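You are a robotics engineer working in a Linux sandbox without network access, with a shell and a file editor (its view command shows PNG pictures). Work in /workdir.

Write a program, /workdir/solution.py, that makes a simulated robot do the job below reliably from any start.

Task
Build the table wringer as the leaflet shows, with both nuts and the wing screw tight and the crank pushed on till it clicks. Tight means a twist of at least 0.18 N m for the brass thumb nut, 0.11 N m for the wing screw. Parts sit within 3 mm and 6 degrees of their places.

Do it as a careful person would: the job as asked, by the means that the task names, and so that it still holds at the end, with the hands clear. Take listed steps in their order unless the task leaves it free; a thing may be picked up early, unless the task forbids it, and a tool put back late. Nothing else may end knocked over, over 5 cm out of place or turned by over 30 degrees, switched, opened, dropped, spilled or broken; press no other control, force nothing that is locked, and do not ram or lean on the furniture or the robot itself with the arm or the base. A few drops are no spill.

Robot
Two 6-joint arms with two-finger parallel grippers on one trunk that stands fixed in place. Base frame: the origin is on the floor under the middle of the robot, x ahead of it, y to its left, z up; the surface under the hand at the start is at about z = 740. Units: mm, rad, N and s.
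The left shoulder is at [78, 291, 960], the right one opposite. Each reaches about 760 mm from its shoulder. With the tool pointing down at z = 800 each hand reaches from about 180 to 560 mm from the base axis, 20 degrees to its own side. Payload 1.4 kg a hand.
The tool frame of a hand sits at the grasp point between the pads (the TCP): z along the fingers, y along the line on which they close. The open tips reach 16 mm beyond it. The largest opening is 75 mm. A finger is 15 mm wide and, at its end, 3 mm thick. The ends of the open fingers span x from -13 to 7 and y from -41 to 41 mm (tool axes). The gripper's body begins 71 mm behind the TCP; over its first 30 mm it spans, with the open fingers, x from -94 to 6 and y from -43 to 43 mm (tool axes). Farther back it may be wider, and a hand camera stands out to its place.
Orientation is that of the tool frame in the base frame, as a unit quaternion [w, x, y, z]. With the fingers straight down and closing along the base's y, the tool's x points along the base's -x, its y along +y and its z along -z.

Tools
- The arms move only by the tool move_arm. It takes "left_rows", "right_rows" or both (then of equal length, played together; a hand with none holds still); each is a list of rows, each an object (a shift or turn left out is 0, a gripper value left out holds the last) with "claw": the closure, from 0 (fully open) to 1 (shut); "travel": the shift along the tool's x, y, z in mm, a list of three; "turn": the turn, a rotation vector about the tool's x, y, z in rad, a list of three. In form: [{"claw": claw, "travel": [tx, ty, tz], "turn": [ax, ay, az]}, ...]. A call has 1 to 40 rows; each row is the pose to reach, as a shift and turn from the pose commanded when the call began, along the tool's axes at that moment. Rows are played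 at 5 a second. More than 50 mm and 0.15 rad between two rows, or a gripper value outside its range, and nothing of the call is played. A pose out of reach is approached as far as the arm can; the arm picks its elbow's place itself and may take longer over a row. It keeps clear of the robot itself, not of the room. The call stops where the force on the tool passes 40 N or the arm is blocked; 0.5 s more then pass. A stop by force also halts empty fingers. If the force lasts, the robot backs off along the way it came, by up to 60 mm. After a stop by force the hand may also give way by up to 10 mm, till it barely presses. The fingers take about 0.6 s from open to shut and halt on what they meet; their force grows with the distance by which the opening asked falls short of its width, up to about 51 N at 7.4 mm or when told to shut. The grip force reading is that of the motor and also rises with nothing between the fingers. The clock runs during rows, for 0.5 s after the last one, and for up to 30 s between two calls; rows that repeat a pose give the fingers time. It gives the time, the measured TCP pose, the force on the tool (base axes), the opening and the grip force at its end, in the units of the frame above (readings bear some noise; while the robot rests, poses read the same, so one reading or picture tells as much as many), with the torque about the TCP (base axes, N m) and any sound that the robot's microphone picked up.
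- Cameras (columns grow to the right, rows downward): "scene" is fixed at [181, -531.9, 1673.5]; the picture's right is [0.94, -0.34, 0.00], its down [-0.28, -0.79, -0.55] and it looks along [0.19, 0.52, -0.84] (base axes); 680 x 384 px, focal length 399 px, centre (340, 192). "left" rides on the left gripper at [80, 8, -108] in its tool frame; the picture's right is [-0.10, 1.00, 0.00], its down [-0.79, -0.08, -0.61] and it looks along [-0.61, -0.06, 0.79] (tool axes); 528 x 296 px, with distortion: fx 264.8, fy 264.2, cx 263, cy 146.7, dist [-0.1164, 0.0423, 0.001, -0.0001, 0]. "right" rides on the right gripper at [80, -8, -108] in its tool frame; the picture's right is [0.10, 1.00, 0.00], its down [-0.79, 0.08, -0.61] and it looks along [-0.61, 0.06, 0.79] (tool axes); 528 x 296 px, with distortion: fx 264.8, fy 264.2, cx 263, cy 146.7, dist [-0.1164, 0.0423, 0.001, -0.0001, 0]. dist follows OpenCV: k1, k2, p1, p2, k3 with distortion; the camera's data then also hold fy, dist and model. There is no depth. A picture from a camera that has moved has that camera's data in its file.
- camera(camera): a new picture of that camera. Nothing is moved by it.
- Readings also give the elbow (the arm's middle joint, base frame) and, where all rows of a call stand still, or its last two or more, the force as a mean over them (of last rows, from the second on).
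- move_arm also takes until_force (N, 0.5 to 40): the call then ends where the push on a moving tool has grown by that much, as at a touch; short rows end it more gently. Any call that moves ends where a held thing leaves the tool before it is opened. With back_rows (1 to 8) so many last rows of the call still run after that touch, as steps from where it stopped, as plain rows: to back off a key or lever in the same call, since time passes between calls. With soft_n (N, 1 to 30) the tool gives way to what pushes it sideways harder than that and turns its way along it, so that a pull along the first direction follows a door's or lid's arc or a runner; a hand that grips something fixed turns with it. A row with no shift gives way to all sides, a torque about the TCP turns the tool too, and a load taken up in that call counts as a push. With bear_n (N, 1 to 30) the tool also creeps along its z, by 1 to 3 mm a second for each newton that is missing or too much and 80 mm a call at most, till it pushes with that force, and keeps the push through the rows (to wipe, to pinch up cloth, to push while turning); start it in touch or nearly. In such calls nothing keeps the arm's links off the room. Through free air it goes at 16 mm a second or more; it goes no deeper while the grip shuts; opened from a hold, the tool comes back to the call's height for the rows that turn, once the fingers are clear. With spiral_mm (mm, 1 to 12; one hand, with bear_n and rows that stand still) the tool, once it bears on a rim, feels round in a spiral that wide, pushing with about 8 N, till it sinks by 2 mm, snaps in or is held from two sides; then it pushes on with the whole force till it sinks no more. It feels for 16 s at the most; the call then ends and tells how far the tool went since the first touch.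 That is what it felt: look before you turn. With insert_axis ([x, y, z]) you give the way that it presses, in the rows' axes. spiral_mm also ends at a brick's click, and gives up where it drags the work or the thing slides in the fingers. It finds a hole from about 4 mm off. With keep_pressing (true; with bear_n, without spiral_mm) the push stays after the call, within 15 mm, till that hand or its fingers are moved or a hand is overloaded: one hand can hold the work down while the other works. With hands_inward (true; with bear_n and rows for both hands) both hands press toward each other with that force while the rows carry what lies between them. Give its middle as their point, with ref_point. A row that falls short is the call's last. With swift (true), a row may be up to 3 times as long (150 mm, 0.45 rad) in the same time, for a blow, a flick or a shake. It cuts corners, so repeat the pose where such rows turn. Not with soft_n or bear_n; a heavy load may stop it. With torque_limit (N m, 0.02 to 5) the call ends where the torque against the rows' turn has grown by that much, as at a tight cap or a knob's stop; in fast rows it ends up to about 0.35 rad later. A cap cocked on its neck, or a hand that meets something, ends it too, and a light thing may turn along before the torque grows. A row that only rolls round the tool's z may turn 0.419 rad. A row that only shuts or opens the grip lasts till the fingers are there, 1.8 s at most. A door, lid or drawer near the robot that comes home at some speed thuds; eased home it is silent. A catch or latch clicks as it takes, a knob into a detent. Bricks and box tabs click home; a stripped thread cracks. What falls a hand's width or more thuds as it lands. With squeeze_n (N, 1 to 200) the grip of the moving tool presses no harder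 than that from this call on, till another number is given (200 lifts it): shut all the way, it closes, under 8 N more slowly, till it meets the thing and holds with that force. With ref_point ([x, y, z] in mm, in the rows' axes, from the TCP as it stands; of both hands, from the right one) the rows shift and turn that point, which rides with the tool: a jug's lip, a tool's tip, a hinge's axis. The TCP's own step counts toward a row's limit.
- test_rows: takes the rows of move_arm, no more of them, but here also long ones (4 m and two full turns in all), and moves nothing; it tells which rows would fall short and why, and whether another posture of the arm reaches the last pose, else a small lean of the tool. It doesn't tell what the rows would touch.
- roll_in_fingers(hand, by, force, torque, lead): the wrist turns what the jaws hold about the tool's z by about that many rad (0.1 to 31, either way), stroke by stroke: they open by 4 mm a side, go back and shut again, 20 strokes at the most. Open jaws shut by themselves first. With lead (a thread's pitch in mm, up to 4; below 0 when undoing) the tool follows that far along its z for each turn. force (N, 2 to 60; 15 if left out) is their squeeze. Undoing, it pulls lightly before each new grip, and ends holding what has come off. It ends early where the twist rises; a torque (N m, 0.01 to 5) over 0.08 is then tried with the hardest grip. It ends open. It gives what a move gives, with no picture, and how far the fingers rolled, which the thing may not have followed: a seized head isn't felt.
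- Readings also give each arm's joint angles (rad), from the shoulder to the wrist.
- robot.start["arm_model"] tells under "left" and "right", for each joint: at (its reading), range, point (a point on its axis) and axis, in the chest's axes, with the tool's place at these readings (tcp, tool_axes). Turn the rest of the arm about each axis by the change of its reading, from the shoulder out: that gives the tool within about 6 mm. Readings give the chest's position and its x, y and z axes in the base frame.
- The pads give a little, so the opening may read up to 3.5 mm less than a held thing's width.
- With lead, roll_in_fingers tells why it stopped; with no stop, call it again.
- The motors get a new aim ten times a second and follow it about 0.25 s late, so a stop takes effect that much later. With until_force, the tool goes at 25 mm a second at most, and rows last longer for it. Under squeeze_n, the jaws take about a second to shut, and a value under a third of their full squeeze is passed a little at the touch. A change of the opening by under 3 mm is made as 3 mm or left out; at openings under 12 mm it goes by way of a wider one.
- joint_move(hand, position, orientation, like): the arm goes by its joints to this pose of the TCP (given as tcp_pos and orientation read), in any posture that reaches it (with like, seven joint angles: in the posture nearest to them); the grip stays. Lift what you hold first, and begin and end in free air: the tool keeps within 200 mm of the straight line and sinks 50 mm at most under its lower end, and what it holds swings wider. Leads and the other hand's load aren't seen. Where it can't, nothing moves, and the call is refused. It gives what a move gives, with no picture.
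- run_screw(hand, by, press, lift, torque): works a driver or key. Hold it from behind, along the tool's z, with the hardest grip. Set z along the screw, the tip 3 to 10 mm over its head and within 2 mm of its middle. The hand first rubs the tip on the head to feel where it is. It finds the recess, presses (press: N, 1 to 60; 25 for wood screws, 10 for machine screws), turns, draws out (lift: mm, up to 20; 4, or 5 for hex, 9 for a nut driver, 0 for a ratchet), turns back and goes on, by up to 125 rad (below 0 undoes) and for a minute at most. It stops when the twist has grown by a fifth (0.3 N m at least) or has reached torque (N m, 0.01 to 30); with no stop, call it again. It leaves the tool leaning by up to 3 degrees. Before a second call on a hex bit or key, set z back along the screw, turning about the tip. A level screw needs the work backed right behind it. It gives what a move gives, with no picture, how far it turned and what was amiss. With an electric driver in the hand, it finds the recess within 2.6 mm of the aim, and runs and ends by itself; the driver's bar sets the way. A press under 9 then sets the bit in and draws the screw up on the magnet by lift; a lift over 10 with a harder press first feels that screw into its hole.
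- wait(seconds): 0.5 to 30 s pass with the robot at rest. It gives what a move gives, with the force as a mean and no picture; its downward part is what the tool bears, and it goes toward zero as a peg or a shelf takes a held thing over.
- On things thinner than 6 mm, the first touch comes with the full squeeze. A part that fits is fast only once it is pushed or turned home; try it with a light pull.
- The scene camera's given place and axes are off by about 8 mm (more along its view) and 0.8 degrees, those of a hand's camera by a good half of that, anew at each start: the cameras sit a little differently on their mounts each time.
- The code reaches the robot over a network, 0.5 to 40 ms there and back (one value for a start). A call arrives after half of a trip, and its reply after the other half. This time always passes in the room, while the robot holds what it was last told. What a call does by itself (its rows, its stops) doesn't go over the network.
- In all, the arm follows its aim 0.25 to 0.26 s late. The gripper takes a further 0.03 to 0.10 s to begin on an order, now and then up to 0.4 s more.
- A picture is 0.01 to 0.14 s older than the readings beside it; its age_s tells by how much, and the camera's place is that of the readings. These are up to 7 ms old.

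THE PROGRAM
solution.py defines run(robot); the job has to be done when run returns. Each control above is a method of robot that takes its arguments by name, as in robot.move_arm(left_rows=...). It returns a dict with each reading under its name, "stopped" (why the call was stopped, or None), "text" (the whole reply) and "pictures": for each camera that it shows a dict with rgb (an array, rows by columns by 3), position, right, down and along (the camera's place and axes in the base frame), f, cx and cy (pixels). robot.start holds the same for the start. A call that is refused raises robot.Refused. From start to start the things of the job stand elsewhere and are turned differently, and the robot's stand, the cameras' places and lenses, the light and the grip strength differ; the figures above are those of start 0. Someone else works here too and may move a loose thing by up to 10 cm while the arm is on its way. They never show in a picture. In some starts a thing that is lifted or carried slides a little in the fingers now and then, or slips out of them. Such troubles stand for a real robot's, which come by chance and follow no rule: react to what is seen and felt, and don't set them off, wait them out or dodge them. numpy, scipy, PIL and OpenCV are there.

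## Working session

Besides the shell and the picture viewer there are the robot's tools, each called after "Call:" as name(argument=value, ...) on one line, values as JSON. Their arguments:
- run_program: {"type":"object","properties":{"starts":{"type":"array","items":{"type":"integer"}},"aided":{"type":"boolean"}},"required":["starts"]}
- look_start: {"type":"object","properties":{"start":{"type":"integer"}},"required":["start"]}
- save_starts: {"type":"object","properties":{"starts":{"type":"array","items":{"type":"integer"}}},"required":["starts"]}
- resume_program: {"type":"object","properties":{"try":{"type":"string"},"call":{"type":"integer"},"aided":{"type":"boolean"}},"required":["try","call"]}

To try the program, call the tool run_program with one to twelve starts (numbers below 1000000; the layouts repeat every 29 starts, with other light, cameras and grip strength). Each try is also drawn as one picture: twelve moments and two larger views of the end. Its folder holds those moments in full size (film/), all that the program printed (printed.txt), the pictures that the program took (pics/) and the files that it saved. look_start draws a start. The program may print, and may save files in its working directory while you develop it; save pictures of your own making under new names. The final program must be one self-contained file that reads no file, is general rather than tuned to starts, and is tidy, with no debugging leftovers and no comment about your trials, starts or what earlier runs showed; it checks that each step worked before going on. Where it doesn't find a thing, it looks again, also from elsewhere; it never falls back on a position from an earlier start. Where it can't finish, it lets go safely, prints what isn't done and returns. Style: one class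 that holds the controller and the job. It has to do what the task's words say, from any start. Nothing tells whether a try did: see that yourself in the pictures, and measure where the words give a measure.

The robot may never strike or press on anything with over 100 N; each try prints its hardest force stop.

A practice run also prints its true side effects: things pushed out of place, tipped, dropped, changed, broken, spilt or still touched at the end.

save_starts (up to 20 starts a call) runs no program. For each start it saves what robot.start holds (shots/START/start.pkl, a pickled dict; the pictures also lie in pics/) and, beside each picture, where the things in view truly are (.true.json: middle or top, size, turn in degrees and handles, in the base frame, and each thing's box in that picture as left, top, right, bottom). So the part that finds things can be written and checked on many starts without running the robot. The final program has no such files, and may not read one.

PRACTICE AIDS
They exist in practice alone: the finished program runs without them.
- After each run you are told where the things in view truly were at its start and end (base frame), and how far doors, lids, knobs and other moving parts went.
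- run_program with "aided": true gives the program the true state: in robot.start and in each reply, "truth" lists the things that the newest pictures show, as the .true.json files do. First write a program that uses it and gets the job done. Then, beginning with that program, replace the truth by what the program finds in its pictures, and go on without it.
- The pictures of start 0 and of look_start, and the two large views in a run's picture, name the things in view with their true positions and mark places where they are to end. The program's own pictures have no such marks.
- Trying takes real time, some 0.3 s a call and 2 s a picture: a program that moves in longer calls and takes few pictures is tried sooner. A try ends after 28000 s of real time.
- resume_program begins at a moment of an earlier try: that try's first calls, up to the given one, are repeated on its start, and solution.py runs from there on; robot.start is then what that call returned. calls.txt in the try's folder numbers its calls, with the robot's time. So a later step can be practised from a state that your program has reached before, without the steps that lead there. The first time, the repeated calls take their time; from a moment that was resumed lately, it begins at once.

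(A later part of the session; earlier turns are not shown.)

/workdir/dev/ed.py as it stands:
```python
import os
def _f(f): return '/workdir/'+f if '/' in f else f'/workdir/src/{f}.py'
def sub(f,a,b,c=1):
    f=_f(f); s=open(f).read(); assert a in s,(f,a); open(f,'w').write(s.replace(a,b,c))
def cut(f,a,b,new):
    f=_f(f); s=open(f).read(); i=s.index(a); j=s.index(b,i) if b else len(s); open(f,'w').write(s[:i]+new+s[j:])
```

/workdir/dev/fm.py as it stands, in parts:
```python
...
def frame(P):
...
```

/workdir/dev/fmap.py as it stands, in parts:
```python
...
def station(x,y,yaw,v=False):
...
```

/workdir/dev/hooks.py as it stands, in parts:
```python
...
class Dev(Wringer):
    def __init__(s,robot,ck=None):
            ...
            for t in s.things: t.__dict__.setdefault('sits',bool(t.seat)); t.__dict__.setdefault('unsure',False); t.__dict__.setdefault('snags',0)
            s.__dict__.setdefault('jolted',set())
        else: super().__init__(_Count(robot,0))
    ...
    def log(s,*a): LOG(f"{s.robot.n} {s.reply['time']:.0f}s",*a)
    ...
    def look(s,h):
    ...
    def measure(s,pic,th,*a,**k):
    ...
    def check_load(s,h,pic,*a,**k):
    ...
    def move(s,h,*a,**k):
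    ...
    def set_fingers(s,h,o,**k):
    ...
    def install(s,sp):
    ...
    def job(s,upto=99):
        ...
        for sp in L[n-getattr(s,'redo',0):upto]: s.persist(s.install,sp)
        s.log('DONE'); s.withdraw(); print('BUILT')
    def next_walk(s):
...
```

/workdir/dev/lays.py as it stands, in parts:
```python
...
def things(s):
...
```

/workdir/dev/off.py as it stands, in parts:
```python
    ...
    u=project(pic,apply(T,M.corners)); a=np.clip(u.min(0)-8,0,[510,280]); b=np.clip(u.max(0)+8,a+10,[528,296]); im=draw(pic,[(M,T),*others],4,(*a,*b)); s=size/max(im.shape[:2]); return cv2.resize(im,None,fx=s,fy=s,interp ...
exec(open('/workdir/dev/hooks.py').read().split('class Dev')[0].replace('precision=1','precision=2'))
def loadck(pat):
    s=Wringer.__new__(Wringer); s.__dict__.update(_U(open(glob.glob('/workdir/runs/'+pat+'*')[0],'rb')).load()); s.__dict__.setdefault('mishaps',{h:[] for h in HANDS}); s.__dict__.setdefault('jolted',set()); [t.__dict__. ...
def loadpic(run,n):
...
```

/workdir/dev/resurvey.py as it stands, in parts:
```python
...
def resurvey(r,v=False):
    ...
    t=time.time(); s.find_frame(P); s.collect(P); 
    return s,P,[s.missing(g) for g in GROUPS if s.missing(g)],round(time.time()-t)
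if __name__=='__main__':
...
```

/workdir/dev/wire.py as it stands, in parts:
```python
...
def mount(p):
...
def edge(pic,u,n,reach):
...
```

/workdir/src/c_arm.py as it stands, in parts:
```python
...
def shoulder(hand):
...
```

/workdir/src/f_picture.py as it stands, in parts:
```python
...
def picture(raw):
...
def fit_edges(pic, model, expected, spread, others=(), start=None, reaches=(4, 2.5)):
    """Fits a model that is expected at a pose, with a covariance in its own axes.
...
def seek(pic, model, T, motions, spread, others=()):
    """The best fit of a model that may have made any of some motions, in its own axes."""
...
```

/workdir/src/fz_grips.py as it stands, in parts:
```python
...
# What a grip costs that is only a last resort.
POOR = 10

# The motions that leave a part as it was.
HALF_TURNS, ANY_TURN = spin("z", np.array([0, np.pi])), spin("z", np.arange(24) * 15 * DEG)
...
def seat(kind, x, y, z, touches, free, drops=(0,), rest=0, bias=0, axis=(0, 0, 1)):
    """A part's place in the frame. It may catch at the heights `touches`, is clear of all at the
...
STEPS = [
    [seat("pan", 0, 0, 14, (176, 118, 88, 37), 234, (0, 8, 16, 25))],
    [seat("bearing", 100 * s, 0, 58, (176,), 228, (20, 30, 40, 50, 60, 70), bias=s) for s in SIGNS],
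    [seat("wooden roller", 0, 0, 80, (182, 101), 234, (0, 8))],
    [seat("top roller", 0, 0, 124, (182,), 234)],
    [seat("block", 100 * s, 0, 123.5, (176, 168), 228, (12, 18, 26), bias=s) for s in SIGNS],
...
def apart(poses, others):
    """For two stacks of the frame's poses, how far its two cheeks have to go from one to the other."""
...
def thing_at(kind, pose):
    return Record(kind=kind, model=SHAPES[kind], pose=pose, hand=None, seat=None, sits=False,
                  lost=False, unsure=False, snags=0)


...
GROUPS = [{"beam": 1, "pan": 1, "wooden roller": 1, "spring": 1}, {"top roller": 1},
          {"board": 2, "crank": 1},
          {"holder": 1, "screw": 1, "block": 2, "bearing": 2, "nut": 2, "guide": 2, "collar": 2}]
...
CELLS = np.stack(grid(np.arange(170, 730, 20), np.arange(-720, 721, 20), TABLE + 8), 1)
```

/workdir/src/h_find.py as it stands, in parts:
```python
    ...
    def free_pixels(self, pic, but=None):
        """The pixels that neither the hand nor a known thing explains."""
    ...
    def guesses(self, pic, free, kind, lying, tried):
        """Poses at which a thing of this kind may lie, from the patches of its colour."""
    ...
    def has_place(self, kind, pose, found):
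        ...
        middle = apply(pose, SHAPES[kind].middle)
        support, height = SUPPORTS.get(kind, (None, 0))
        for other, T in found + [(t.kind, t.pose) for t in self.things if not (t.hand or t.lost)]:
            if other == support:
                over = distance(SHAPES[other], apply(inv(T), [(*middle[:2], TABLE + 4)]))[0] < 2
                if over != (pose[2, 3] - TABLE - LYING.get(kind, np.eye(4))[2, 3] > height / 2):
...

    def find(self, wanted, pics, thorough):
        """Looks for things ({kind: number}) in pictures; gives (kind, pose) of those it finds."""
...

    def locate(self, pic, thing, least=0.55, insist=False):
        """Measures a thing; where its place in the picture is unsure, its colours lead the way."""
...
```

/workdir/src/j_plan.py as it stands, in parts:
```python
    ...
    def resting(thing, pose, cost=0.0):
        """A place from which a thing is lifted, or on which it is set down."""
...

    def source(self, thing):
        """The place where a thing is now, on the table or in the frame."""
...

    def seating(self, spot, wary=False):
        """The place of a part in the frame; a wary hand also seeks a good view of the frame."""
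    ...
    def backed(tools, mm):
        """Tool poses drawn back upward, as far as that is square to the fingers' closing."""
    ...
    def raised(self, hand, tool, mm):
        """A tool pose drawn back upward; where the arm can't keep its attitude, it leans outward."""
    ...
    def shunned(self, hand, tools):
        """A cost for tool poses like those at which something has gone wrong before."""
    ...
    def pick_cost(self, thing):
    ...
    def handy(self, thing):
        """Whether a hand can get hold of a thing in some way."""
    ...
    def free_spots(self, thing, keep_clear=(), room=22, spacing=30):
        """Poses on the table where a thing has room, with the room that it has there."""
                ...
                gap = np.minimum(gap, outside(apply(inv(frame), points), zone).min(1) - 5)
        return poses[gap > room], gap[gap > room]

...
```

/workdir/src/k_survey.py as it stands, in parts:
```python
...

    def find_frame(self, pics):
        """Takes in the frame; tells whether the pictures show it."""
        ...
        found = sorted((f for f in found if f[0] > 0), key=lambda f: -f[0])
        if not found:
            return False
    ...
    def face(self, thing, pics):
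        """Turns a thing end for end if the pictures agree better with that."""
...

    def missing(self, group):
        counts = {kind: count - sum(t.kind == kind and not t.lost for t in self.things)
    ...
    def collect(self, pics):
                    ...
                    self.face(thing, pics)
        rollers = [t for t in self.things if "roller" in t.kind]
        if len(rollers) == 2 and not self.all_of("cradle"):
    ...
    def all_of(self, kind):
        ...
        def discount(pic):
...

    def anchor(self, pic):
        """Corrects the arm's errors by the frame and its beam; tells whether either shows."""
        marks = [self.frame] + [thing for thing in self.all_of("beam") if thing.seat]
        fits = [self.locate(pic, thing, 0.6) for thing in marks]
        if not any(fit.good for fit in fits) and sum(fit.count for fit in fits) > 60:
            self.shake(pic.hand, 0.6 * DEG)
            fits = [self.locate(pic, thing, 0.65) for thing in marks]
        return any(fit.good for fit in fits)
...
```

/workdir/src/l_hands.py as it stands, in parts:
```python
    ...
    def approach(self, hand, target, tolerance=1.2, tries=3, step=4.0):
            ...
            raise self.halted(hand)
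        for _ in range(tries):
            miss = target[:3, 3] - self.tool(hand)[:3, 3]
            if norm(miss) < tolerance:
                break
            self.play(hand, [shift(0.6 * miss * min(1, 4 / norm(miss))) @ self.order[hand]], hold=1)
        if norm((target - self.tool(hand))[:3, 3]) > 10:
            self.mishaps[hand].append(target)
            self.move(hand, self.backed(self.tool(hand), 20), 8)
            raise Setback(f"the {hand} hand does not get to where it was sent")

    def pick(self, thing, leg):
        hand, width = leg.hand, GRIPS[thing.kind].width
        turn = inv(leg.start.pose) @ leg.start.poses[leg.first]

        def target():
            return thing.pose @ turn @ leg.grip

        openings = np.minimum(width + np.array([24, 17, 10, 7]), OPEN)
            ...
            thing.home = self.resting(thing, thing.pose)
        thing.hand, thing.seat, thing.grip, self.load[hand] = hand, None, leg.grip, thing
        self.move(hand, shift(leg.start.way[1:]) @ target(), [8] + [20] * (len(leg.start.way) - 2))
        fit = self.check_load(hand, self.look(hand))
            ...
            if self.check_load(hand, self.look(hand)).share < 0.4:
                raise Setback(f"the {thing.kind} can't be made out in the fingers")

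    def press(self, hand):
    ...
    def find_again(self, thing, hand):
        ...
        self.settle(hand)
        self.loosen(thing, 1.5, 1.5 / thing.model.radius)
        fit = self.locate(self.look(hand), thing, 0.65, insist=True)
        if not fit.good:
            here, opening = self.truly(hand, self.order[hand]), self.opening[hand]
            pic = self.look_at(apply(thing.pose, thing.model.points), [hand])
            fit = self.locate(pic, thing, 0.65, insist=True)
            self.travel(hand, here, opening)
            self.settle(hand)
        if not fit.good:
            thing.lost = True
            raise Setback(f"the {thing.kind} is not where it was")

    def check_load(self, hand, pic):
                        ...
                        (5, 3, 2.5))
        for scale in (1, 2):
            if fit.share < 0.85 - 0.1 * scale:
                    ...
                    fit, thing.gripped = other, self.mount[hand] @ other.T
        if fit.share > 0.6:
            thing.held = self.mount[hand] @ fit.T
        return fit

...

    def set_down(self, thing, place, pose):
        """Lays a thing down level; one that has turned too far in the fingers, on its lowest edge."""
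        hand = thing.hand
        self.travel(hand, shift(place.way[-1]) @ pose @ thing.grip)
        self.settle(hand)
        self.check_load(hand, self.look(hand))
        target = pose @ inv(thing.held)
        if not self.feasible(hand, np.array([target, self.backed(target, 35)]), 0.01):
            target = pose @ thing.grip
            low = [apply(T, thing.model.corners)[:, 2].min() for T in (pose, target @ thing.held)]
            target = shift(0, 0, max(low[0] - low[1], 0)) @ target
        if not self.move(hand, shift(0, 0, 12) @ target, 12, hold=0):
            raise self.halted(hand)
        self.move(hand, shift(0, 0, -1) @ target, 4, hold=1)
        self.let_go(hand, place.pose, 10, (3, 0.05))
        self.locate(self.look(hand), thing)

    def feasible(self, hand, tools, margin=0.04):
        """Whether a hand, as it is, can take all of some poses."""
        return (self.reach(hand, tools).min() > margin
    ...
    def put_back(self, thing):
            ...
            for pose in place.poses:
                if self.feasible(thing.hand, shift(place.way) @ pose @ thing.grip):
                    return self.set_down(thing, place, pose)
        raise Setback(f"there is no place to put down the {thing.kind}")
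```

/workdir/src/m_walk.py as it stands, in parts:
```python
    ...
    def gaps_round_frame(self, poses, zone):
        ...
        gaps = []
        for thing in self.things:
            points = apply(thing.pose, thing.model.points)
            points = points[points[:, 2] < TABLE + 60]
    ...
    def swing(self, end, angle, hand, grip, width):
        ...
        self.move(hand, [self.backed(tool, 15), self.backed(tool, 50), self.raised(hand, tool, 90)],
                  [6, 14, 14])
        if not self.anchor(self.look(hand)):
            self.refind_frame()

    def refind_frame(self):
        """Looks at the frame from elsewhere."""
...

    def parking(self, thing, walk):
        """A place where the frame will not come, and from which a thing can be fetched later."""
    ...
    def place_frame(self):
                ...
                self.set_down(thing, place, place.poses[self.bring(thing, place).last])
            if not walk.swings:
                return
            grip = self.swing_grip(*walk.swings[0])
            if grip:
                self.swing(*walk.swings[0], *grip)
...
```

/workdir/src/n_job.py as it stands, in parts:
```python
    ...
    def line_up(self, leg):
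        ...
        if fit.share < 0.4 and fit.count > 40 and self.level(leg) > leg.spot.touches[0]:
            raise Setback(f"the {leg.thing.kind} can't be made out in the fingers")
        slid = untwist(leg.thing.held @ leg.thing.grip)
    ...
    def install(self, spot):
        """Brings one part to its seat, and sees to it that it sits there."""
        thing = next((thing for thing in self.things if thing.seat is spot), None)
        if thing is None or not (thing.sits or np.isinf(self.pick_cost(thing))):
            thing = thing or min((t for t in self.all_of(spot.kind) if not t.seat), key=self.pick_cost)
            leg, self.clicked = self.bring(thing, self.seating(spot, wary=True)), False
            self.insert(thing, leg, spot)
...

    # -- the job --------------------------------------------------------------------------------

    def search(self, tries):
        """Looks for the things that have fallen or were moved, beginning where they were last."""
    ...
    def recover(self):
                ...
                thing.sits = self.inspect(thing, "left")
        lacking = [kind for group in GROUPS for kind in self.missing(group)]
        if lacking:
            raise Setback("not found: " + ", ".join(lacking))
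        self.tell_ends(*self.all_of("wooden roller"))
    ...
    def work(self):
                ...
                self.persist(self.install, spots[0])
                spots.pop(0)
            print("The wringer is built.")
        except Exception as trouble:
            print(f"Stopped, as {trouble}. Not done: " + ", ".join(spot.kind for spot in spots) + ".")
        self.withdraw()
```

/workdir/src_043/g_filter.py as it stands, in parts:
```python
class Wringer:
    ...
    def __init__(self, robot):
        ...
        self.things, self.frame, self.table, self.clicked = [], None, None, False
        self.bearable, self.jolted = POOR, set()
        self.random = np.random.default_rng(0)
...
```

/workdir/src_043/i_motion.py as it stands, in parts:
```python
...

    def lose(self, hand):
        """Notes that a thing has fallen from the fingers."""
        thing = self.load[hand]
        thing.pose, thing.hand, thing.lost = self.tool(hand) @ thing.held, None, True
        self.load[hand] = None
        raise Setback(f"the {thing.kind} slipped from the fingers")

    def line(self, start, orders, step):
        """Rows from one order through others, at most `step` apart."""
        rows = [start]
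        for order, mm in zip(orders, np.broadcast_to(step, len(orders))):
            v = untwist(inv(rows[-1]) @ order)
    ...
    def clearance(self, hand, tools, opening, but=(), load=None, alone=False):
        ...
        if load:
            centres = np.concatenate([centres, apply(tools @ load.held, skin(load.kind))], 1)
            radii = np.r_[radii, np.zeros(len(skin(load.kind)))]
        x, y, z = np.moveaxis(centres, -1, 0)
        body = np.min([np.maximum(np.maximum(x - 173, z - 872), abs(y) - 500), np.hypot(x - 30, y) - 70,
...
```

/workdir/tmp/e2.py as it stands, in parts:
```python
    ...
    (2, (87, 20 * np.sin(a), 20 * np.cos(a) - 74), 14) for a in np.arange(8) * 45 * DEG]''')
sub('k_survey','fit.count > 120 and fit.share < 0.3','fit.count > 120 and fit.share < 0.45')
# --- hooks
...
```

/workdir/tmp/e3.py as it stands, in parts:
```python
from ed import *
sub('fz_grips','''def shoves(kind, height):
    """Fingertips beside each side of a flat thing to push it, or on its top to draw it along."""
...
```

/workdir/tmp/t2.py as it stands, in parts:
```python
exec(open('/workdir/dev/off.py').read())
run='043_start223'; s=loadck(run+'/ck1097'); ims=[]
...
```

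View /workdir/tmp/a.png

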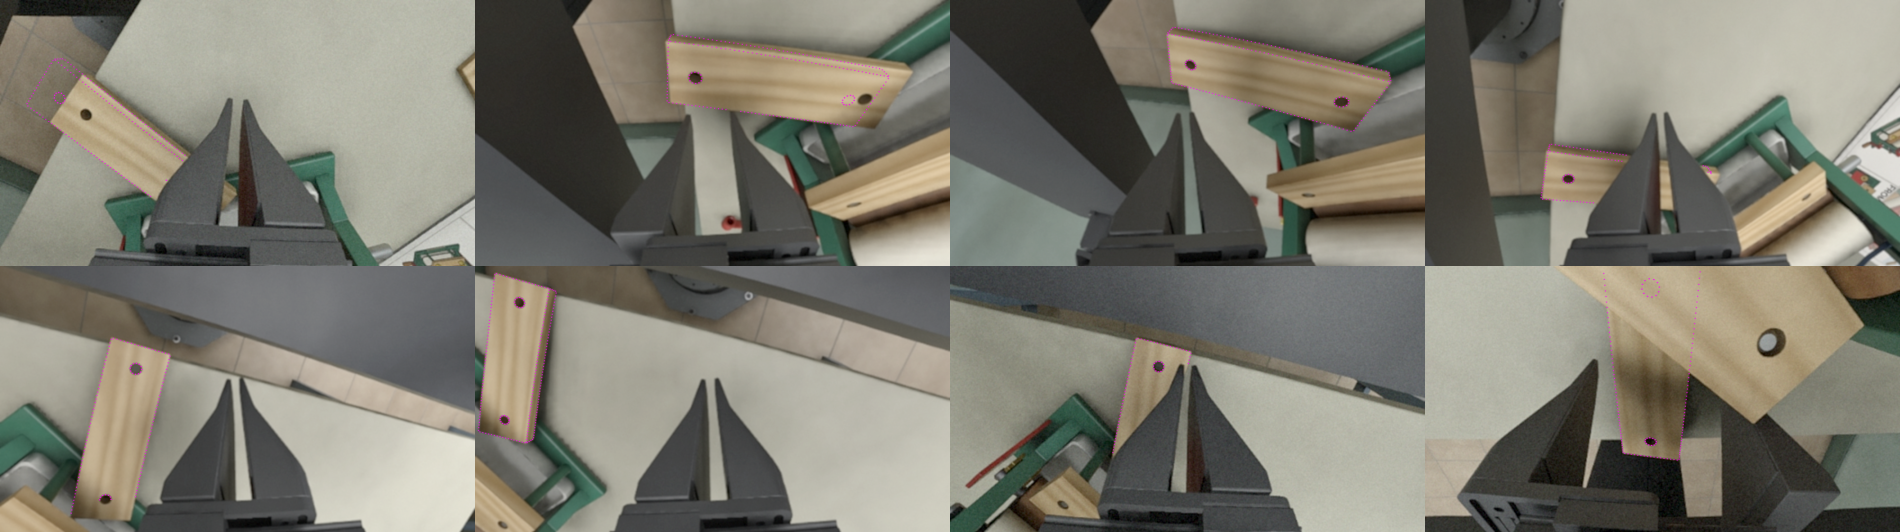

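```bash
cd /workdir; cat > tmp/e4.py <<'E'
from ed import *
sub('fz_grips','''                  lost=False, unsure=False, snags=0)''','''                  lost=False, unsure=False, askew=False, begun=False, snags=0)''')
sub('fz_grips','''# The motions that leave a part as it was.''','''# How far a long thing may have swung round between the fingertips.
PIVOTS = about((0, 0, 8), spin("y", np.arange(-90, 91, 30) * DEG))

# The motions that leave a part as it was.''')
sub('fz_grips','''POOR = 10

# How far a long''','''POOR = 10
# How far a long''')
sub('g_filter','''        self.bearable, self.jolted = POOR, set()''','''        self.bearable, self.station, self.jolted, self.shaken = POOR, None, set(), False''')
# --- a thing that has left the tool
cut('i_motion','    def lose(self, hand):','    def line(','''    def lose(self, hand):
        """Notes that a thing has fallen from the fingers, or has turned over between them."""
        thing, self.load[hand] = self.load[hand], None
        self.set_fingers(hand, 0)
        if self.width(hand) > 3:
            thing.askew, self.load[hand] = True, thing
        else:
            thing.pose, thing.hand, thing.lost = self.tool(hand) @ thing.held, None, True
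        raise Setback(f"the {thing.kind} slipped in the fingers")

''')
sub('i_motion','''            centres = np.concatenate([centres, apply(tools @ load.held, skin(load.kind))], 1)
            radii = np.r_[radii, np.zeros(len(skin(load.kind)))]
''','''            points = apply(PIVOTS @ load.held if load.askew else load.held, skin(load.kind)).reshape(-1, 3)
            centres = np.concatenate([centres, apply(tools, points)], 1)
            radii = np.r_[radii, np.zeros(len(points))]
''')
# --- overhangs
cut('j_plan','    def source(self, thing):','    def seating(','''    def headroom(self, thing, poses):
        """The least gap round a thing that is lifted straight from each of some poses."""
        lifts = shift(0, 0, np.arange(22, 100, 22))[:, None] @ poses
        return self.gaps(apply(lifts.reshape(-1, 4, 4), skin(thing.kind, 20)), [thing]).reshape(
            len(lifts), len(poses), -1).min((0, 2))

    def source(self, thing):
        """The place where a thing is now: in the frame, on the table, or there under another."""
        place = self.resting(thing, thing.pose)
        if thing.seat:
            rise = np.linspace(0, thing.seat.free - self.height(thing), 6)
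            place.way, place.slack = np.outer(rise, self.frame.pose[:3, :3] @ thing.seat.axis), 6
        elif self.headroom(thing, thing.pose[None])[0] < 1:
            length, heading = grid(np.arange(20, 141, 20), np.arange(12) * 30 * DEG)
            asides = np.c_[length * np.cos(heading), length * np.sin(heading), 0 * length + 6]
            way = apply(shift(asides[:, None] * np.linspace(0.2, 1, 5)[:, None]).reshape(-1, 4, 4)
                        @ thing.pose, skin(thing.kind, 20))
            room = self.gaps(way, [thing]).reshape(len(asides), -1).min(1)
            best = np.argmax(np.minimum(room, 3) + np.minimum(
                self.headroom(thing, shift(asides) @ thing.pose), 12) / 2 - length / 100)
            place.way = np.r_[np.outer((0, 0.3), asides[best]), asides[best] + place.way]
        elif min(norm((thing.pose[:3, 3] - shoulder(hand))[:2]) for hand in HANDS) > 560:
            place.way = place.way[:3]
        return place

''')
sub('j_plan','''        return poses[gap > room], gap[gap > room]''','''        good = gap > room
        if good.any():
            good[good] = self.headroom(thing, poses[good]) > min(room, 15)
        return poses[good], gap[good]''')
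# --- looking again
cut('k_survey','    def find_frame(self, pics):','        if not found:','''    def frame_guesses(self, pics):
        """The places at which the frame may stand, the best first, each with its picture."""
        found = []
        for pic in pics:
            for pose in self.guesses(pic, self.free_pixels(pic), "frame", np.eye(4), []):
                fit = fit_edges(pic, SHAPES["frame"], inv(self.eye(pic)) @ pose,
                                np.diag([225] * 3 + [0.0025, 0.0025, 0.01]), reaches=(8, 5, 3, 2.5))
                found.append(((fit.share - 0.7) * fit.count, pose, pic))
        return sorted((f for f in found if f[0] > 0), key=lambda f: -f[0])

    def find_frame(self, pics):
        """Takes in the frame; tells whether the pictures show it."""
        found = self.frame_guesses(pics)
''')
cut('k_survey','    def missing(self, group):','        rollers = [t for t','''    def missing(self, groups=GROUPS):
        counts = {kind: count - sum(t.kind == kind and not t.lost for t in self.things)
                  for group in groups for kind, count in group.items()}
        return {kind: count for kind, count in counts.items() if count > 0}

    def collect(self, pics):
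        """Takes in those of the missing things that these pictures show."""
        for thorough, group in product((False, True) if len(pics) > 2 else (True,), GROUPS):
            wanted = self.missing([group])
            for kind, pose in self.find(wanted, pics, thorough) if wanted else ():
                known = next((t for t in self.things if t.kind == kind and t.lost), None)
                thing = known or self.add_thing(kind, pose)
                thing.pose, thing.lost, thing.seat = pose, False, None
                self.doubt(thing, 6, 0.08)
                fits = [self.locate(pic, thing, 0.7).good for pic in pics]
                if known and thing.model.radius > 60 and not any(fits):
                    thing.lost = not self.fit_askew(pics[-1], thing)
                if kind == "wooden roller":
                    self.face(thing, pics)
''')
cut('k_survey','        for _ in range(tries):\n            if not any(map(self.missing','    def anchor(','''        for _ in range(tries):
            if not self.missing():
                return
            hand, tool = self.viewpoint(CELLS, weights)
            if hand:
                with suppress(Setback):
                    self.travel(hand, tool, 5)
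                pics = [self.look(hand)]
                self.anchor(pics[0])
                discount(pics[0])
                for kind, pose in self.find(self.missing(), pics, True):
                    with suppress(Setback):
                        closer = self.look_at(apply(pose, SHAPES[kind].points))
                        self.anchor(closer)
                        self.collect(pics + [closer])

''')
sub('k_survey','''    def anchor(self, pic):
        """Corrects the arm's errors by the frame and its beam; tells whether either shows."""
        marks = [self.frame] + [thing for thing in self.all_of("beam") if thing.seat]
        fits = [self.locate(pic, thing, 0.6) for thing in marks]''','''    def anchor(self, pic, least=0.6):
        """Corrects the arm's errors by the frame and its beam; tells whether either shows."""
        marks = [self.frame] + [thing for thing in self.all_of("beam") if thing.seat]
        fits = [self.locate(pic, thing, least) for thing in marks]''')
sub('k_survey','self.locate(pic, thing, 0.65) for thing in marks','self.locate(pic, thing, least + 0.05) for thing in marks')
sub('h_find','''    def locate(self, pic, thing''','''    def fit_askew(self, pic, thing):
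        """Fits a long thing that may have come to lean on another; tells whether that worked."""
        back, others = inv(self.eye(pic)), self.occluders(pic, thing)
        x, y, turn = grid(np.arange(-48, 49, 16), np.arange(-48, 49, 16), (0, -0.25, 0.25))
        starts = shift(x, y, 6) @ about(apply(thing.pose, thing.model.middle), spin("z", turn)) @ thing.pose
        fits = [fit_edges(pic, thing.model, back @ start, np.diag([100] * 3 + [0.02] * 3), others,
                          reaches=(10, 6, 4, 2.5)) for start in starts]
        best = max(fits, key=lambda fit: (fit.share - 0.6) * fit.count)
        pose = inv(back) @ best.T
        low = apply(pose, thing.model.corners)[:, 2].min() - TABLE
        if best.share < 0.8 or best.count < 50 or not -8 < low < 45:
            return False
        thing.pose = shift(0, 0, -low * (low < 6)) @ pose
        self.doubt(thing, 3, 0.03)
        return True

    def locate(self, pic, thing''')
sub('h_find','''        support, height = SUPPORTS.get(kind, (None, 0))
''','''        support, height = SUPPORTS.get(kind, (None, 0))
        if self.table is not None and apply_planes(self.table, middle) > 0:
            return False
''')
sub('l_hands','''            fit = self.locate(pic, thing, 0.65, insist=True)
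            self.travel(hand, here, opening)''','''            fit = self.locate(pic, thing, 0.65, insist=True)
            fit.good = fit.good or (thing.begun and thing.model.radius > 60 and self.fit_askew(pic, thing))
            self.travel(hand, here, opening)''')
sub('l_hands','''                raise Setback(f"the {thing.kind} can't be made out in the fingers")
''','''                thing.askew = True
                raise Setback(f"the {thing.kind} can't be made out in the fingers")
''')
sub('n_job','''            raise Setback(f"the {leg.thing.kind} can't be made out in the fingers")''','''            leg.thing.askew = True
            raise Setback(f"the {leg.thing.kind} can't be made out in the fingers")''')
cut('l_hands','        for scale in (1, 2):','        if fit.share > 0.6:','''        rad = 1.5 / np.clip(thing.model.radius, 40, 60)
        for poor, mm, turns in ((0.75, 1.5, rad * np.arange(-10, 11)), (0.65, 1.5, rad * np.arange(-20, 21, 2)),
                                (0.55, 3, np.arange(-1.2, 1.2, 0.015))):
            if fit.share < poor:
                x, z, turn = grid(np.arange(-9, 9.1, mm), np.arange(-4.5, 15.1, mm), turns)
                slides = inv(thing.held) @ shift(x, 0, z) @ about((0, 0, 8), spin("y", turn)) @ thing.held
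                other = seek(pic, thing.model, back @ thing.held, slides, spread, others)
                if other.share > max(fit.share + 0.15, 0.74):
                    fit, thing.gripped = other, self.mount[hand] @ other.T
''')
sub('l_hands','''            thing.held = self.mount[hand] @ fit.T
''','''            thing.held, thing.askew = self.mount[hand] @ fit.T, False
''')
cut('l_hands','    def set_down(self','    def feasible(','''    def set_down(self, thing, place, pose):
        """Lays a thing down level; one that has turned too far in the fingers, on its lowest edge."""
        hand, hover = thing.hand, shift(place.way[-1]) @ pose @ thing.grip
        self.travel(hand, self.raised(hand, hover, 0.6 * thing.model.radius) if thing.askew else hover)
        self.settle(hand)
        self.check_load(hand, self.look(hand))
        target = pose @ inv(thing.held)
        if thing.askew or not self.feasible(hand, np.array([target, self.backed(target, 35)]), 0.01):
            target = pose @ thing.grip
            low = [apply(T, thing.model.corners)[:, 2].min() for T in (pose, target @ thing.held)]
            target = shift(0, 0, max(low[0] - low[1], 0)) @ target
        if not (self.move(hand, shift(0, 0, 12) @ target, 12, hold=0, until_force=26) or thing.askew):
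            self.mishaps[hand].append(target)
            raise self.halted(hand)
        self.move(hand, shift(0, 0, -1) @ target, 4, hold=1, until_force=26)
        self.let_go(hand, place.pose, 10, (3, 0.05))
        thing.lost, thing.askew = not self.locate(self.look(hand), thing).good and thing.askew, False

''')
sub('l_hands','''                if self.feasible(thing.hand, shift(place.way) @ pose @ thing.grip):
''','''                if (self.feasible(thing.hand, shift(place.way) @ pose @ thing.grip)
                        and self.headroom(thing, pose[None])[0] > 1
                        and not self.shunned(thing.hand, pose @ thing.grip) > 2.5):
''')
cut('m_walk','    def refind_frame(self):','    def parking(','''    def seek_frame(self, pic):
        """Looks for the frame all over a picture; its parts have gone with it."""
        riders, kept = [t for t in self.things if t.seat or t is self.frame], self.things
        self.things = [t for t in kept if not (t.seat or t is self.frame)]
        found, self.things = self.frame_guesses([pic]), kept
        if found:
            motion = min(found[0][1] @ HALF_TURNS @ inv(self.frame.pose), key=lambda T: abs(yaw_of(T)))
            for thing in riders:
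                thing.pose = motion @ thing.pose
            self.loosen(self.frame, 25, 0.12)
        return bool(found) and self.anchor(pic)

    def refind_frame(self):
        """Looks at the frame from elsewhere, till two pictures in a row agree on its place."""
        self.shaken, hands, agreed = True, HANDS, False
        for mm in (3, 3, 8, 14, 20, 30, 30, 30, 30):
            points = apply(self.frame.pose, self.frame.model.points[::10])
            if not agreed:
                self.loosen(self.frame, mm, mm / 200)
            try:
                pic = self.look_at(points, hands)
            except Setback:
                pic = self.look_at(points)
            if self.anchor(pic):
                self.shaken, agreed = not agreed, True
                if not self.shaken:
                    return
            else:
                agreed = mm > 5 and self.seek_frame(pic)
            hands = [OTHER[pic.hand]]
        raise Setback("the frame is not where it should be")

''')
sub('m_walk','''                  [6, 14, 14])
        if not self.anchor(self.look(hand)):''','''                  [6, 14, 14])
        if not self.anchor(self.look(hand), 0.78):''')
sub('m_walk','''            if not walk.swings:
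                return
''','''            if not walk.swings:
                self.station = self.frame.pose
                return
''')
sub('n_job','''        thing = next((thing for thing in self.things if thing.seat is spot), None)
        if thing is None or not (thing.sits or np.isinf(self.pick_cost(thing))):
            thing = thing or min((t for t in self.all_of(spot.kind) if not t.seat), key=self.pick_cost)
''','''        if not any(t.seat for t in self.things) and apart(self.station[None], self.frame.pose[None]) > 40:
            self.place_frame()
        thing = next((thing for thing in self.things if thing.seat is spot), None)
        if thing is None or not (thing.sits or np.isinf(self.pick_cost(thing))):
            thing = thing or min((t for t in self.all_of(spot.kind) if not t.seat),
                                 key=lambda t: (not (t.begun and self.handy(t)), self.pick_cost(t)))
            thing.begun = True
''')
cut('n_job','    def search(self, tries):','        for thing in self.things:\n            if thing.lost and thing.seat','''    def search(self):
        """Looks for the things that have fallen or were moved, beginning where they were last."""
        lost = [thing.pose[:3, 3] for thing in self.things if thing.lost]
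        if self.missing():
            away = norm(CELLS[:, None, :2] - np.array(lost)[:, :2]).min(1) if lost else abs(CELLS[:, 1]) / 8
            odds = np.exp(-(away / 110) ** 2) + 0.03 * np.exp(-(away / 350) ** 2) + 0.004
            self.comb(odds * (apply_planes(self.table, CELLS) < 0), [], 20)

    def recover(self):
        """Frees a hand that was stopped, puts back what a hand holds, and finds what is lost."""
        jolted, self.jolted = self.jolted, set()
        for hand in jolted:
            self.shaken = True
            self.move(hand, self.raised(hand, self.tool(hand), 60), 8, until_force=18)
        for thing in filter(None, self.load.values()):
            self.put_back(thing)
        if self.shaken:
            self.refind_frame()
        self.search()
''')
sub('n_job','''        lacking = [kind for group in GROUPS for kind in self.missing(group)]
        if lacking:
            raise Setback("not found: " + ", ".join(lacking))''','''        if self.missing():
            raise Setback("not found: " + ", ".join(self.missing()))''')
sub('n_job','tries=7','tries=10')
sub('n_job','''    # -- the job ---''','''    def review(self, spot):
        """Looks whether a loose part still sits in its place, and puts it in anew if it does not."""
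        for thing in self.things:
            if thing.seat is spot and thing.sits:
                thing.sits = self.inspect(thing, "left")
        self.recover()
        self.install(spot)

    # -- the job ---''')
sub('n_job','''                spots.pop(0)
''','''                spots.pop(0)
            for spot in STEPS[-3] + STEPS[-2]:
                self.persist(self.review, spot)
''')
sub('dev/hooks.py','''        s.log('DONE');''','''        if upto>50:
            for sp in STEPS[-3]+STEPS[-2]: s.persist(s.review,sp)
        s.log('DONE');''')
sub('dev/hooks.py',"s.__dict__.setdefault('jolted',set())","s.__dict__.setdefault('jolted',set()); s.__dict__.setdefault('shaken',False); s.__dict__.setdefault('station',s.frame.pose); [t.__dict__.setdefault(k,False) for t in s.things for k in ('askew','begun')]")
sub('dev/off.py',"s.__dict__.setdefault('jolted',set());","s.__dict__.setdefault('jolted',set()); s.__dict__.setdefault('shaken',False); s.__dict__.setdefault('station',s.frame.pose); [t.__dict__.setdefault(k,False) for t in s.things for k in ('askew','begun')];")
sub('dev/resurvey.py','[s.missing(g) for g in GROUPS if s.missing(g)]','s.missing()')
E
PYTHONPATH=dev python3 tmp/e4.py; grep -n "missing" src/*.py dev/*.py | grep -v '"""' | cut -c1-150; for r in runs/04[0-3]_*; do grep -h -B3 "  frame \[" $r/log.txt | grep "meas.*frame" | awk '{printf "%s/%s ", $7,$9}'; done
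```

```text
src/k_survey.py:122:    def missing(self, groups=GROUPS):
src/k_survey.py:130:            wanted = self.missing([group])
src/k_survey.py:213:            if not self.missing():
src/k_survey.py:222:                for kind, pose in self.find(self.missing(), pics, True):
src/n_job.py:348:        if self.missing():
src/n_job.py:368:        if self.missing():
src/n_job.py:369:            raise Setback("not found: " + ", ".join(self.missing()))
dev/fixck.py:5:    if s.table is None or any(map(s.missing,GROUPS)): s.collect(P[:16])
dev/fixck.py:6:    s.table=np.array([s.table_edge(P[:16],a*DEG) for a in (90,180,270)]); print(r,s.table.round(2).tolist(),round(-s.table[0,2]-s.table
dev/resurvey.py:12:    return s,P,s.missing(),round(time.time()-t)
0.86/614 0.89/635 0.87/444 0.56/534 0.63/549 0.92/698 0.84/698 0.86/688 0.89/682 0.89/140 0.88/530 0.83/460 0.88/576 0.82/295 0.85/451 0.87/242 0.30/310 0.42/308 0.86/621 0.85/221 0.91/444 0.78/608 0.90/704 0.84/131 0.93/613 0.90/496 0.82/340 0.76/225 0.90/517 0.91/330 0.85/346 0.90/649 0.89/511 0.88/518 0.88/374 0.84/386 0.90/404 0.86/570 0.83/354 0.56/363 0.46/371 0.72/405 0.85/364 0.86/209 0.93/504 0.95/446 0.92/497 0.85/227 0.88/645 0.92/334 0.90/503 0.69/232 0.86/474 0.87/385 0.72/399 0.92/289 0.86/360 0.88/286 0.93/301 0.85/544 0.75/248 0.86/372 0.92/341 0.50/181 0.73/208 0.92/514 0.75/242 0.93/279 0.84/316 0.88/641 0.81/349 0.93/279 0.82/505 0.84/355 0.91/573 0.91/555 0.87/366 0.89/343 0.88/349 0.87/540 0.92/336 0.91/376 0.89/403 0.92/417 0.88/142 0.59/662 0.69/646 
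```

```bash
cd /workdir; cat > tmp/e5.py <<'E'
from ed import *
sub('k_survey','''                    with suppress(Setback):
                        closer = self.look_at(apply(pose, SHAPES[kind].points))
                        self.anchor(closer)
                        self.collect(pics + [closer])
''','''                    with suppress(Setback):
                        pics[1:] = [self.look_at(apply(pose, SHAPES[kind].points))]
                        self.anchor(pics[1])
                    self.collect(pics)
''')
cut('h_find','        pose = inv(back) @ best.T\n','    def locate(','''        pose, lying = inv(back) @ best.T, LYING.get(thing.kind, np.eye(4))
        low = apply(pose, thing.model.corners)[:, 2].min() - TABLE
        if best.share > 0.8 and best.count > 50 and -8 < low < 45:
            for guess in (flat(*pose[:2, 3], yaw_of(pose)) @ lying, pose):
                thing.pose = guess
                self.doubt(thing, 4, 0.04)
                if self.measure(pic, thing, least=best.share - 0.1).good:
                    return True
        return False

''')
sub('l_hands','''        self.loosen(thing, 1.5, 1.5 / thing.model.radius)
''','''        self.loosen(thing, 1.5, 1.5 / thing.model.radius)
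        corners = apply(thing.pose, thing.model.corners)
''')
sub('l_hands','''            raise Setback(f"the {thing.kind} is not where it was")
''','''        if thing.lost or norm(apply(thing.pose, thing.model.corners) - corners).max() > 25:
            raise Setback(f"the {thing.kind} is not where it was")
''')
sub('l_hands','''        thing.hand, thing.seat, thing.grip, self.load[hand] = hand, None, leg.grip, thing
''','''        thing.hand, thing.seat, thing.askew, thing.grip, self.load[hand] = hand, None, False, leg.grip, thing
''')
sub('n_job','for spot in STEPS[-3] + STEPS[-2]:','for spot in STEPS[-3][:1] + STEPS[-2]:')
sub('dev/hooks.py','for sp in STEPS[-3]+STEPS[-2]','for sp in STEPS[-3][:1]+STEPS[-2]')
E
PYTHONPATH=dev python3 tmp/e5.py; cat > tmp/t3.py <<'E'
exec(open('/workdir/dev/off.py').read())
print({k:round(m.radius) for k,m in SHAPES.items()})
run='043_start223'; s=loadck(run+'/ck1097')
for n in (1052,1101,1104,1112,1117,1125,1130,1135):
    pic,st=loadpic(run,n); s.things=st['things']; s.errors=st['errors']; s.frame=s.things[0]; s.load={h:None for h in HANDS}; s.cov=st['cov'].astype(float)
    th=min((t for t in s.all_of('board') if not t.seat),key=lambda t:t.pose[0,3]); th.lost=True
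    t=time.time(); s.collect([pic]); print(n,th.lost,th.pose[:3,3].round(),round(yaw_of(th.pose)/DEG),th.pose[2,:3].round(2),round(time.time()-t,1))
    if not th.lost:
        t=time.time(); print('   way',s.source(th).way.round().tolist(),s.headroom(th,th.pose[None]),s.pick_cost(th),round(time.time()-t,1))
s=loadck('043_start226/ck*survey'); b=s.all_of('beam')[0]
for a in ((22,30),(12,15)):
    t=time.time(); P,g=s.free_spots(b,(),*a); print(len(P),time.time()-t)
E
OMP_NUM_THREADS=1 python3 tmp/t3.py; grep -n "load .* pan" runs/043_start226/log.txt
```

```text
{'frame': 176, 'pan': 102, 'bearing': 22, 'wooden roller': 130, 'top roller': 120, 'block': 23, 'spring': 118, 'beam': 118, 'collar': 15, 'nut': 20, 'screw': 39, 'board': 84, 'guide': 18, 'crank': 56, 'holder': 36, 'cradle': 109, 'leaflet': 259}
1052 True [353.  29. 944.] 44 [0.44 0.01 0.9 ] 0.8
1101 True [226. -37. 740.] 173 [0. 0. 1.] 0.9
1104 True [226. -37. 740.] 173 [0. 0. 1.] 0.8
1112 True [226. -37. 740.] 173 [0. 0. 1.] 0.9
1117 False [276. -35. 758.] -3 [ 0.2  -0.08  0.98] 5.3
   way [[-0.0, 0.0, 0.0], [-9.0, 16.0, 2.0], [-30.0, 52.0, 6.0], [-30.0, 52.0, 21.0], [-30.0, 52.0, 41.0], [-30.0, 52.0, 61.0]] [-4.97] inf 0.3
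1125 False [276. -37. 757.] 177 [-0.19  0.14  0.97] 4.2
   way [[-0.0, 0.0, 0.0], [-9.0, 16.0, 2.0], [-30.0, 52.0, 6.0], [-30.0, 52.0, 21.0], [-30.0, 52.0, 41.0], [-30.0, 52.0, 61.0]] [-5.61] inf 0.2
1130 False [276. -37. 759.] 178 [-0.22  0.06  0.97] 3.8
   way [[-0.0, 0.0, 0.0], [-9.0, 16.0, 2.0], [-30.0, 52.0, 6.0], [-30.0, 52.0, 21.0], [-30.0, 52.0, 41.0], [-30.0, 52.0, 61.0]] [-5.96] inf 0.2
1135 True [266. -40. 740.] 174 [0. 0. 1.] 0.7
23 0.08911514282226562
419 0.7595925331115723
90:149 354s   load 149 pan share 0.83 n 596 w 2.2 [-0.7 -0.1  0.5] [-0.1 -0.1  0.1]
92:151 359s   load 151 pan share 0.73 n 595 w 2.2 [-0.5  0.2  0.6] [-0.1 -0.1 -0. ]
95:157 366s   load 157 pan share 0.13 n 572 w 2.6 [-0.5  0.2  0.6] [-0.1 -0.1 -0. ]
98:160 375s   load 160 pan share 0.77 n 590 w 2.6 [-3.6 -0.1  3.2] [ 0.8 21.9  0.1]
114:188 420s   load 188 pan share 0.81 n 541 w 2.2 [ 0.5  0.2 -0.3] [ 0.3 -0.1 -0.1]
117:190 426s   load 190 pan share 0.84 n 540 w 2.2 [ 0.7  0.4 -0.5] [ 0.4 -0.   0. ]
121:196 433s   load 196 pan share 0.09 n 543 w 2.6 [ 0.7  0.4 -0.5] [ 0.4 -0.   0. ]
126:201 446s   load 201 pan share 0.06 n 544 w 2.2 [ 0.7  0.4 -0.5] [ 0.4 -0.   0. ]
143:227 489s   load 227 pan share 0.84 n 468 w 2.2 [-2.9  0.  -0.2] [-0.5 -0.6 -0.2]
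155:242 516s   load 242 pan share 0.80 n 399 w 2.2 [-10.5   0.7   1.2] [-0.4  6.  -0.2]
158:244 521s   load 244 pan share 0.82 n 384 w 2.6 [-4.  -0.3  3.4] [ 0.5 -8.5  0.1]
161:250 529s   load 250 pan share 0.75 n 388 w 2.6 [-0.  -0.   0.2] [-0.  -0.  -0.1]
166:260 539s   load 260 pan share 0.79 n 386 w 2.6 [-0.  -0.1  0.2] [ 0.1 -0.  -0.1]
```

```bash
cd /workdir; ls; wc -l src/*.py; ls dev; cat mk.sh mkfinal.sh
```

```text
__pycache__
dev
k0.py
lay.py
mk.sh
mkfinal.sh
pics
runs
shots
solution.py
src
src_043
start0
tmp
tools_up.py
    30 src/a_head.py
    94 src/b_geometry.py
   126 src/c_arm.py
   125 src/d_shapes.py
   120 src/e_parts.py
   331 src/f_picture.py
   210 src/fz_grips.py
   130 src/g_filter.py
   185 src/h_find.py
   266 src/i_motion.py
   269 src/j_plan.py
   241 src/k_survey.py
   167 src/l_hands.py
   285 src/m_walk.py
   418 src/n_job.py
     4 src/z_run.py
  3001 total
__pycache__
allideal.sh
an3.py
bundle.py
cal0.py
cal1.py
clr.py
col.py
crops.py
det.py
dims.py
ed.py
far.py
feas.py
fixck.py
fm.py
fmap.py
fmap2.py
fmap3.py
fshow.py
gm.py
hooks.py
ideal.py
ins.py
kin.py
l.sh
lays.py
lf.py
lg.sh
map2.py
mix.py
mosaic.py
off.py
ovc.py
ovs.py
plot.py
pm.py
pm2.py
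rect.py
resurvey.py
s1.py
s10.py
s11.py
s12.py
s13.py
s2.py
s3.py
s4.py
s5.py
s6.py
s7.py
s8.py
s9.py
sheet.py
t1.py
t21.py
t22.py
t23.py
t24.py
t30.py
tilt.py
top.py
vis.py
why.py
why2.py
wire.py
#!/bin/bash
# mk.sh script.py [checkpoints]
cd /workdir; cat src/[a-y]*.py > solution.py; echo >> solution.py; cat dev/hooks.py >> solution.py
S=$1; shift; echo -n "CK=[" >> solution.py; for c in "$@"; do echo -n "'$(ls /workdir/runs/$c*)'," >> solution.py; done; echo "]" >> solution.py
cat $S >> solution.py; python3 -m py_compile solution.py && grep -n "^CK=" solution.py
#!/bin/bash
cd /workdir; cat src/[a-z]*.py > solution.py; python3 -m py_compile solution.py && wc -l solution.py
```

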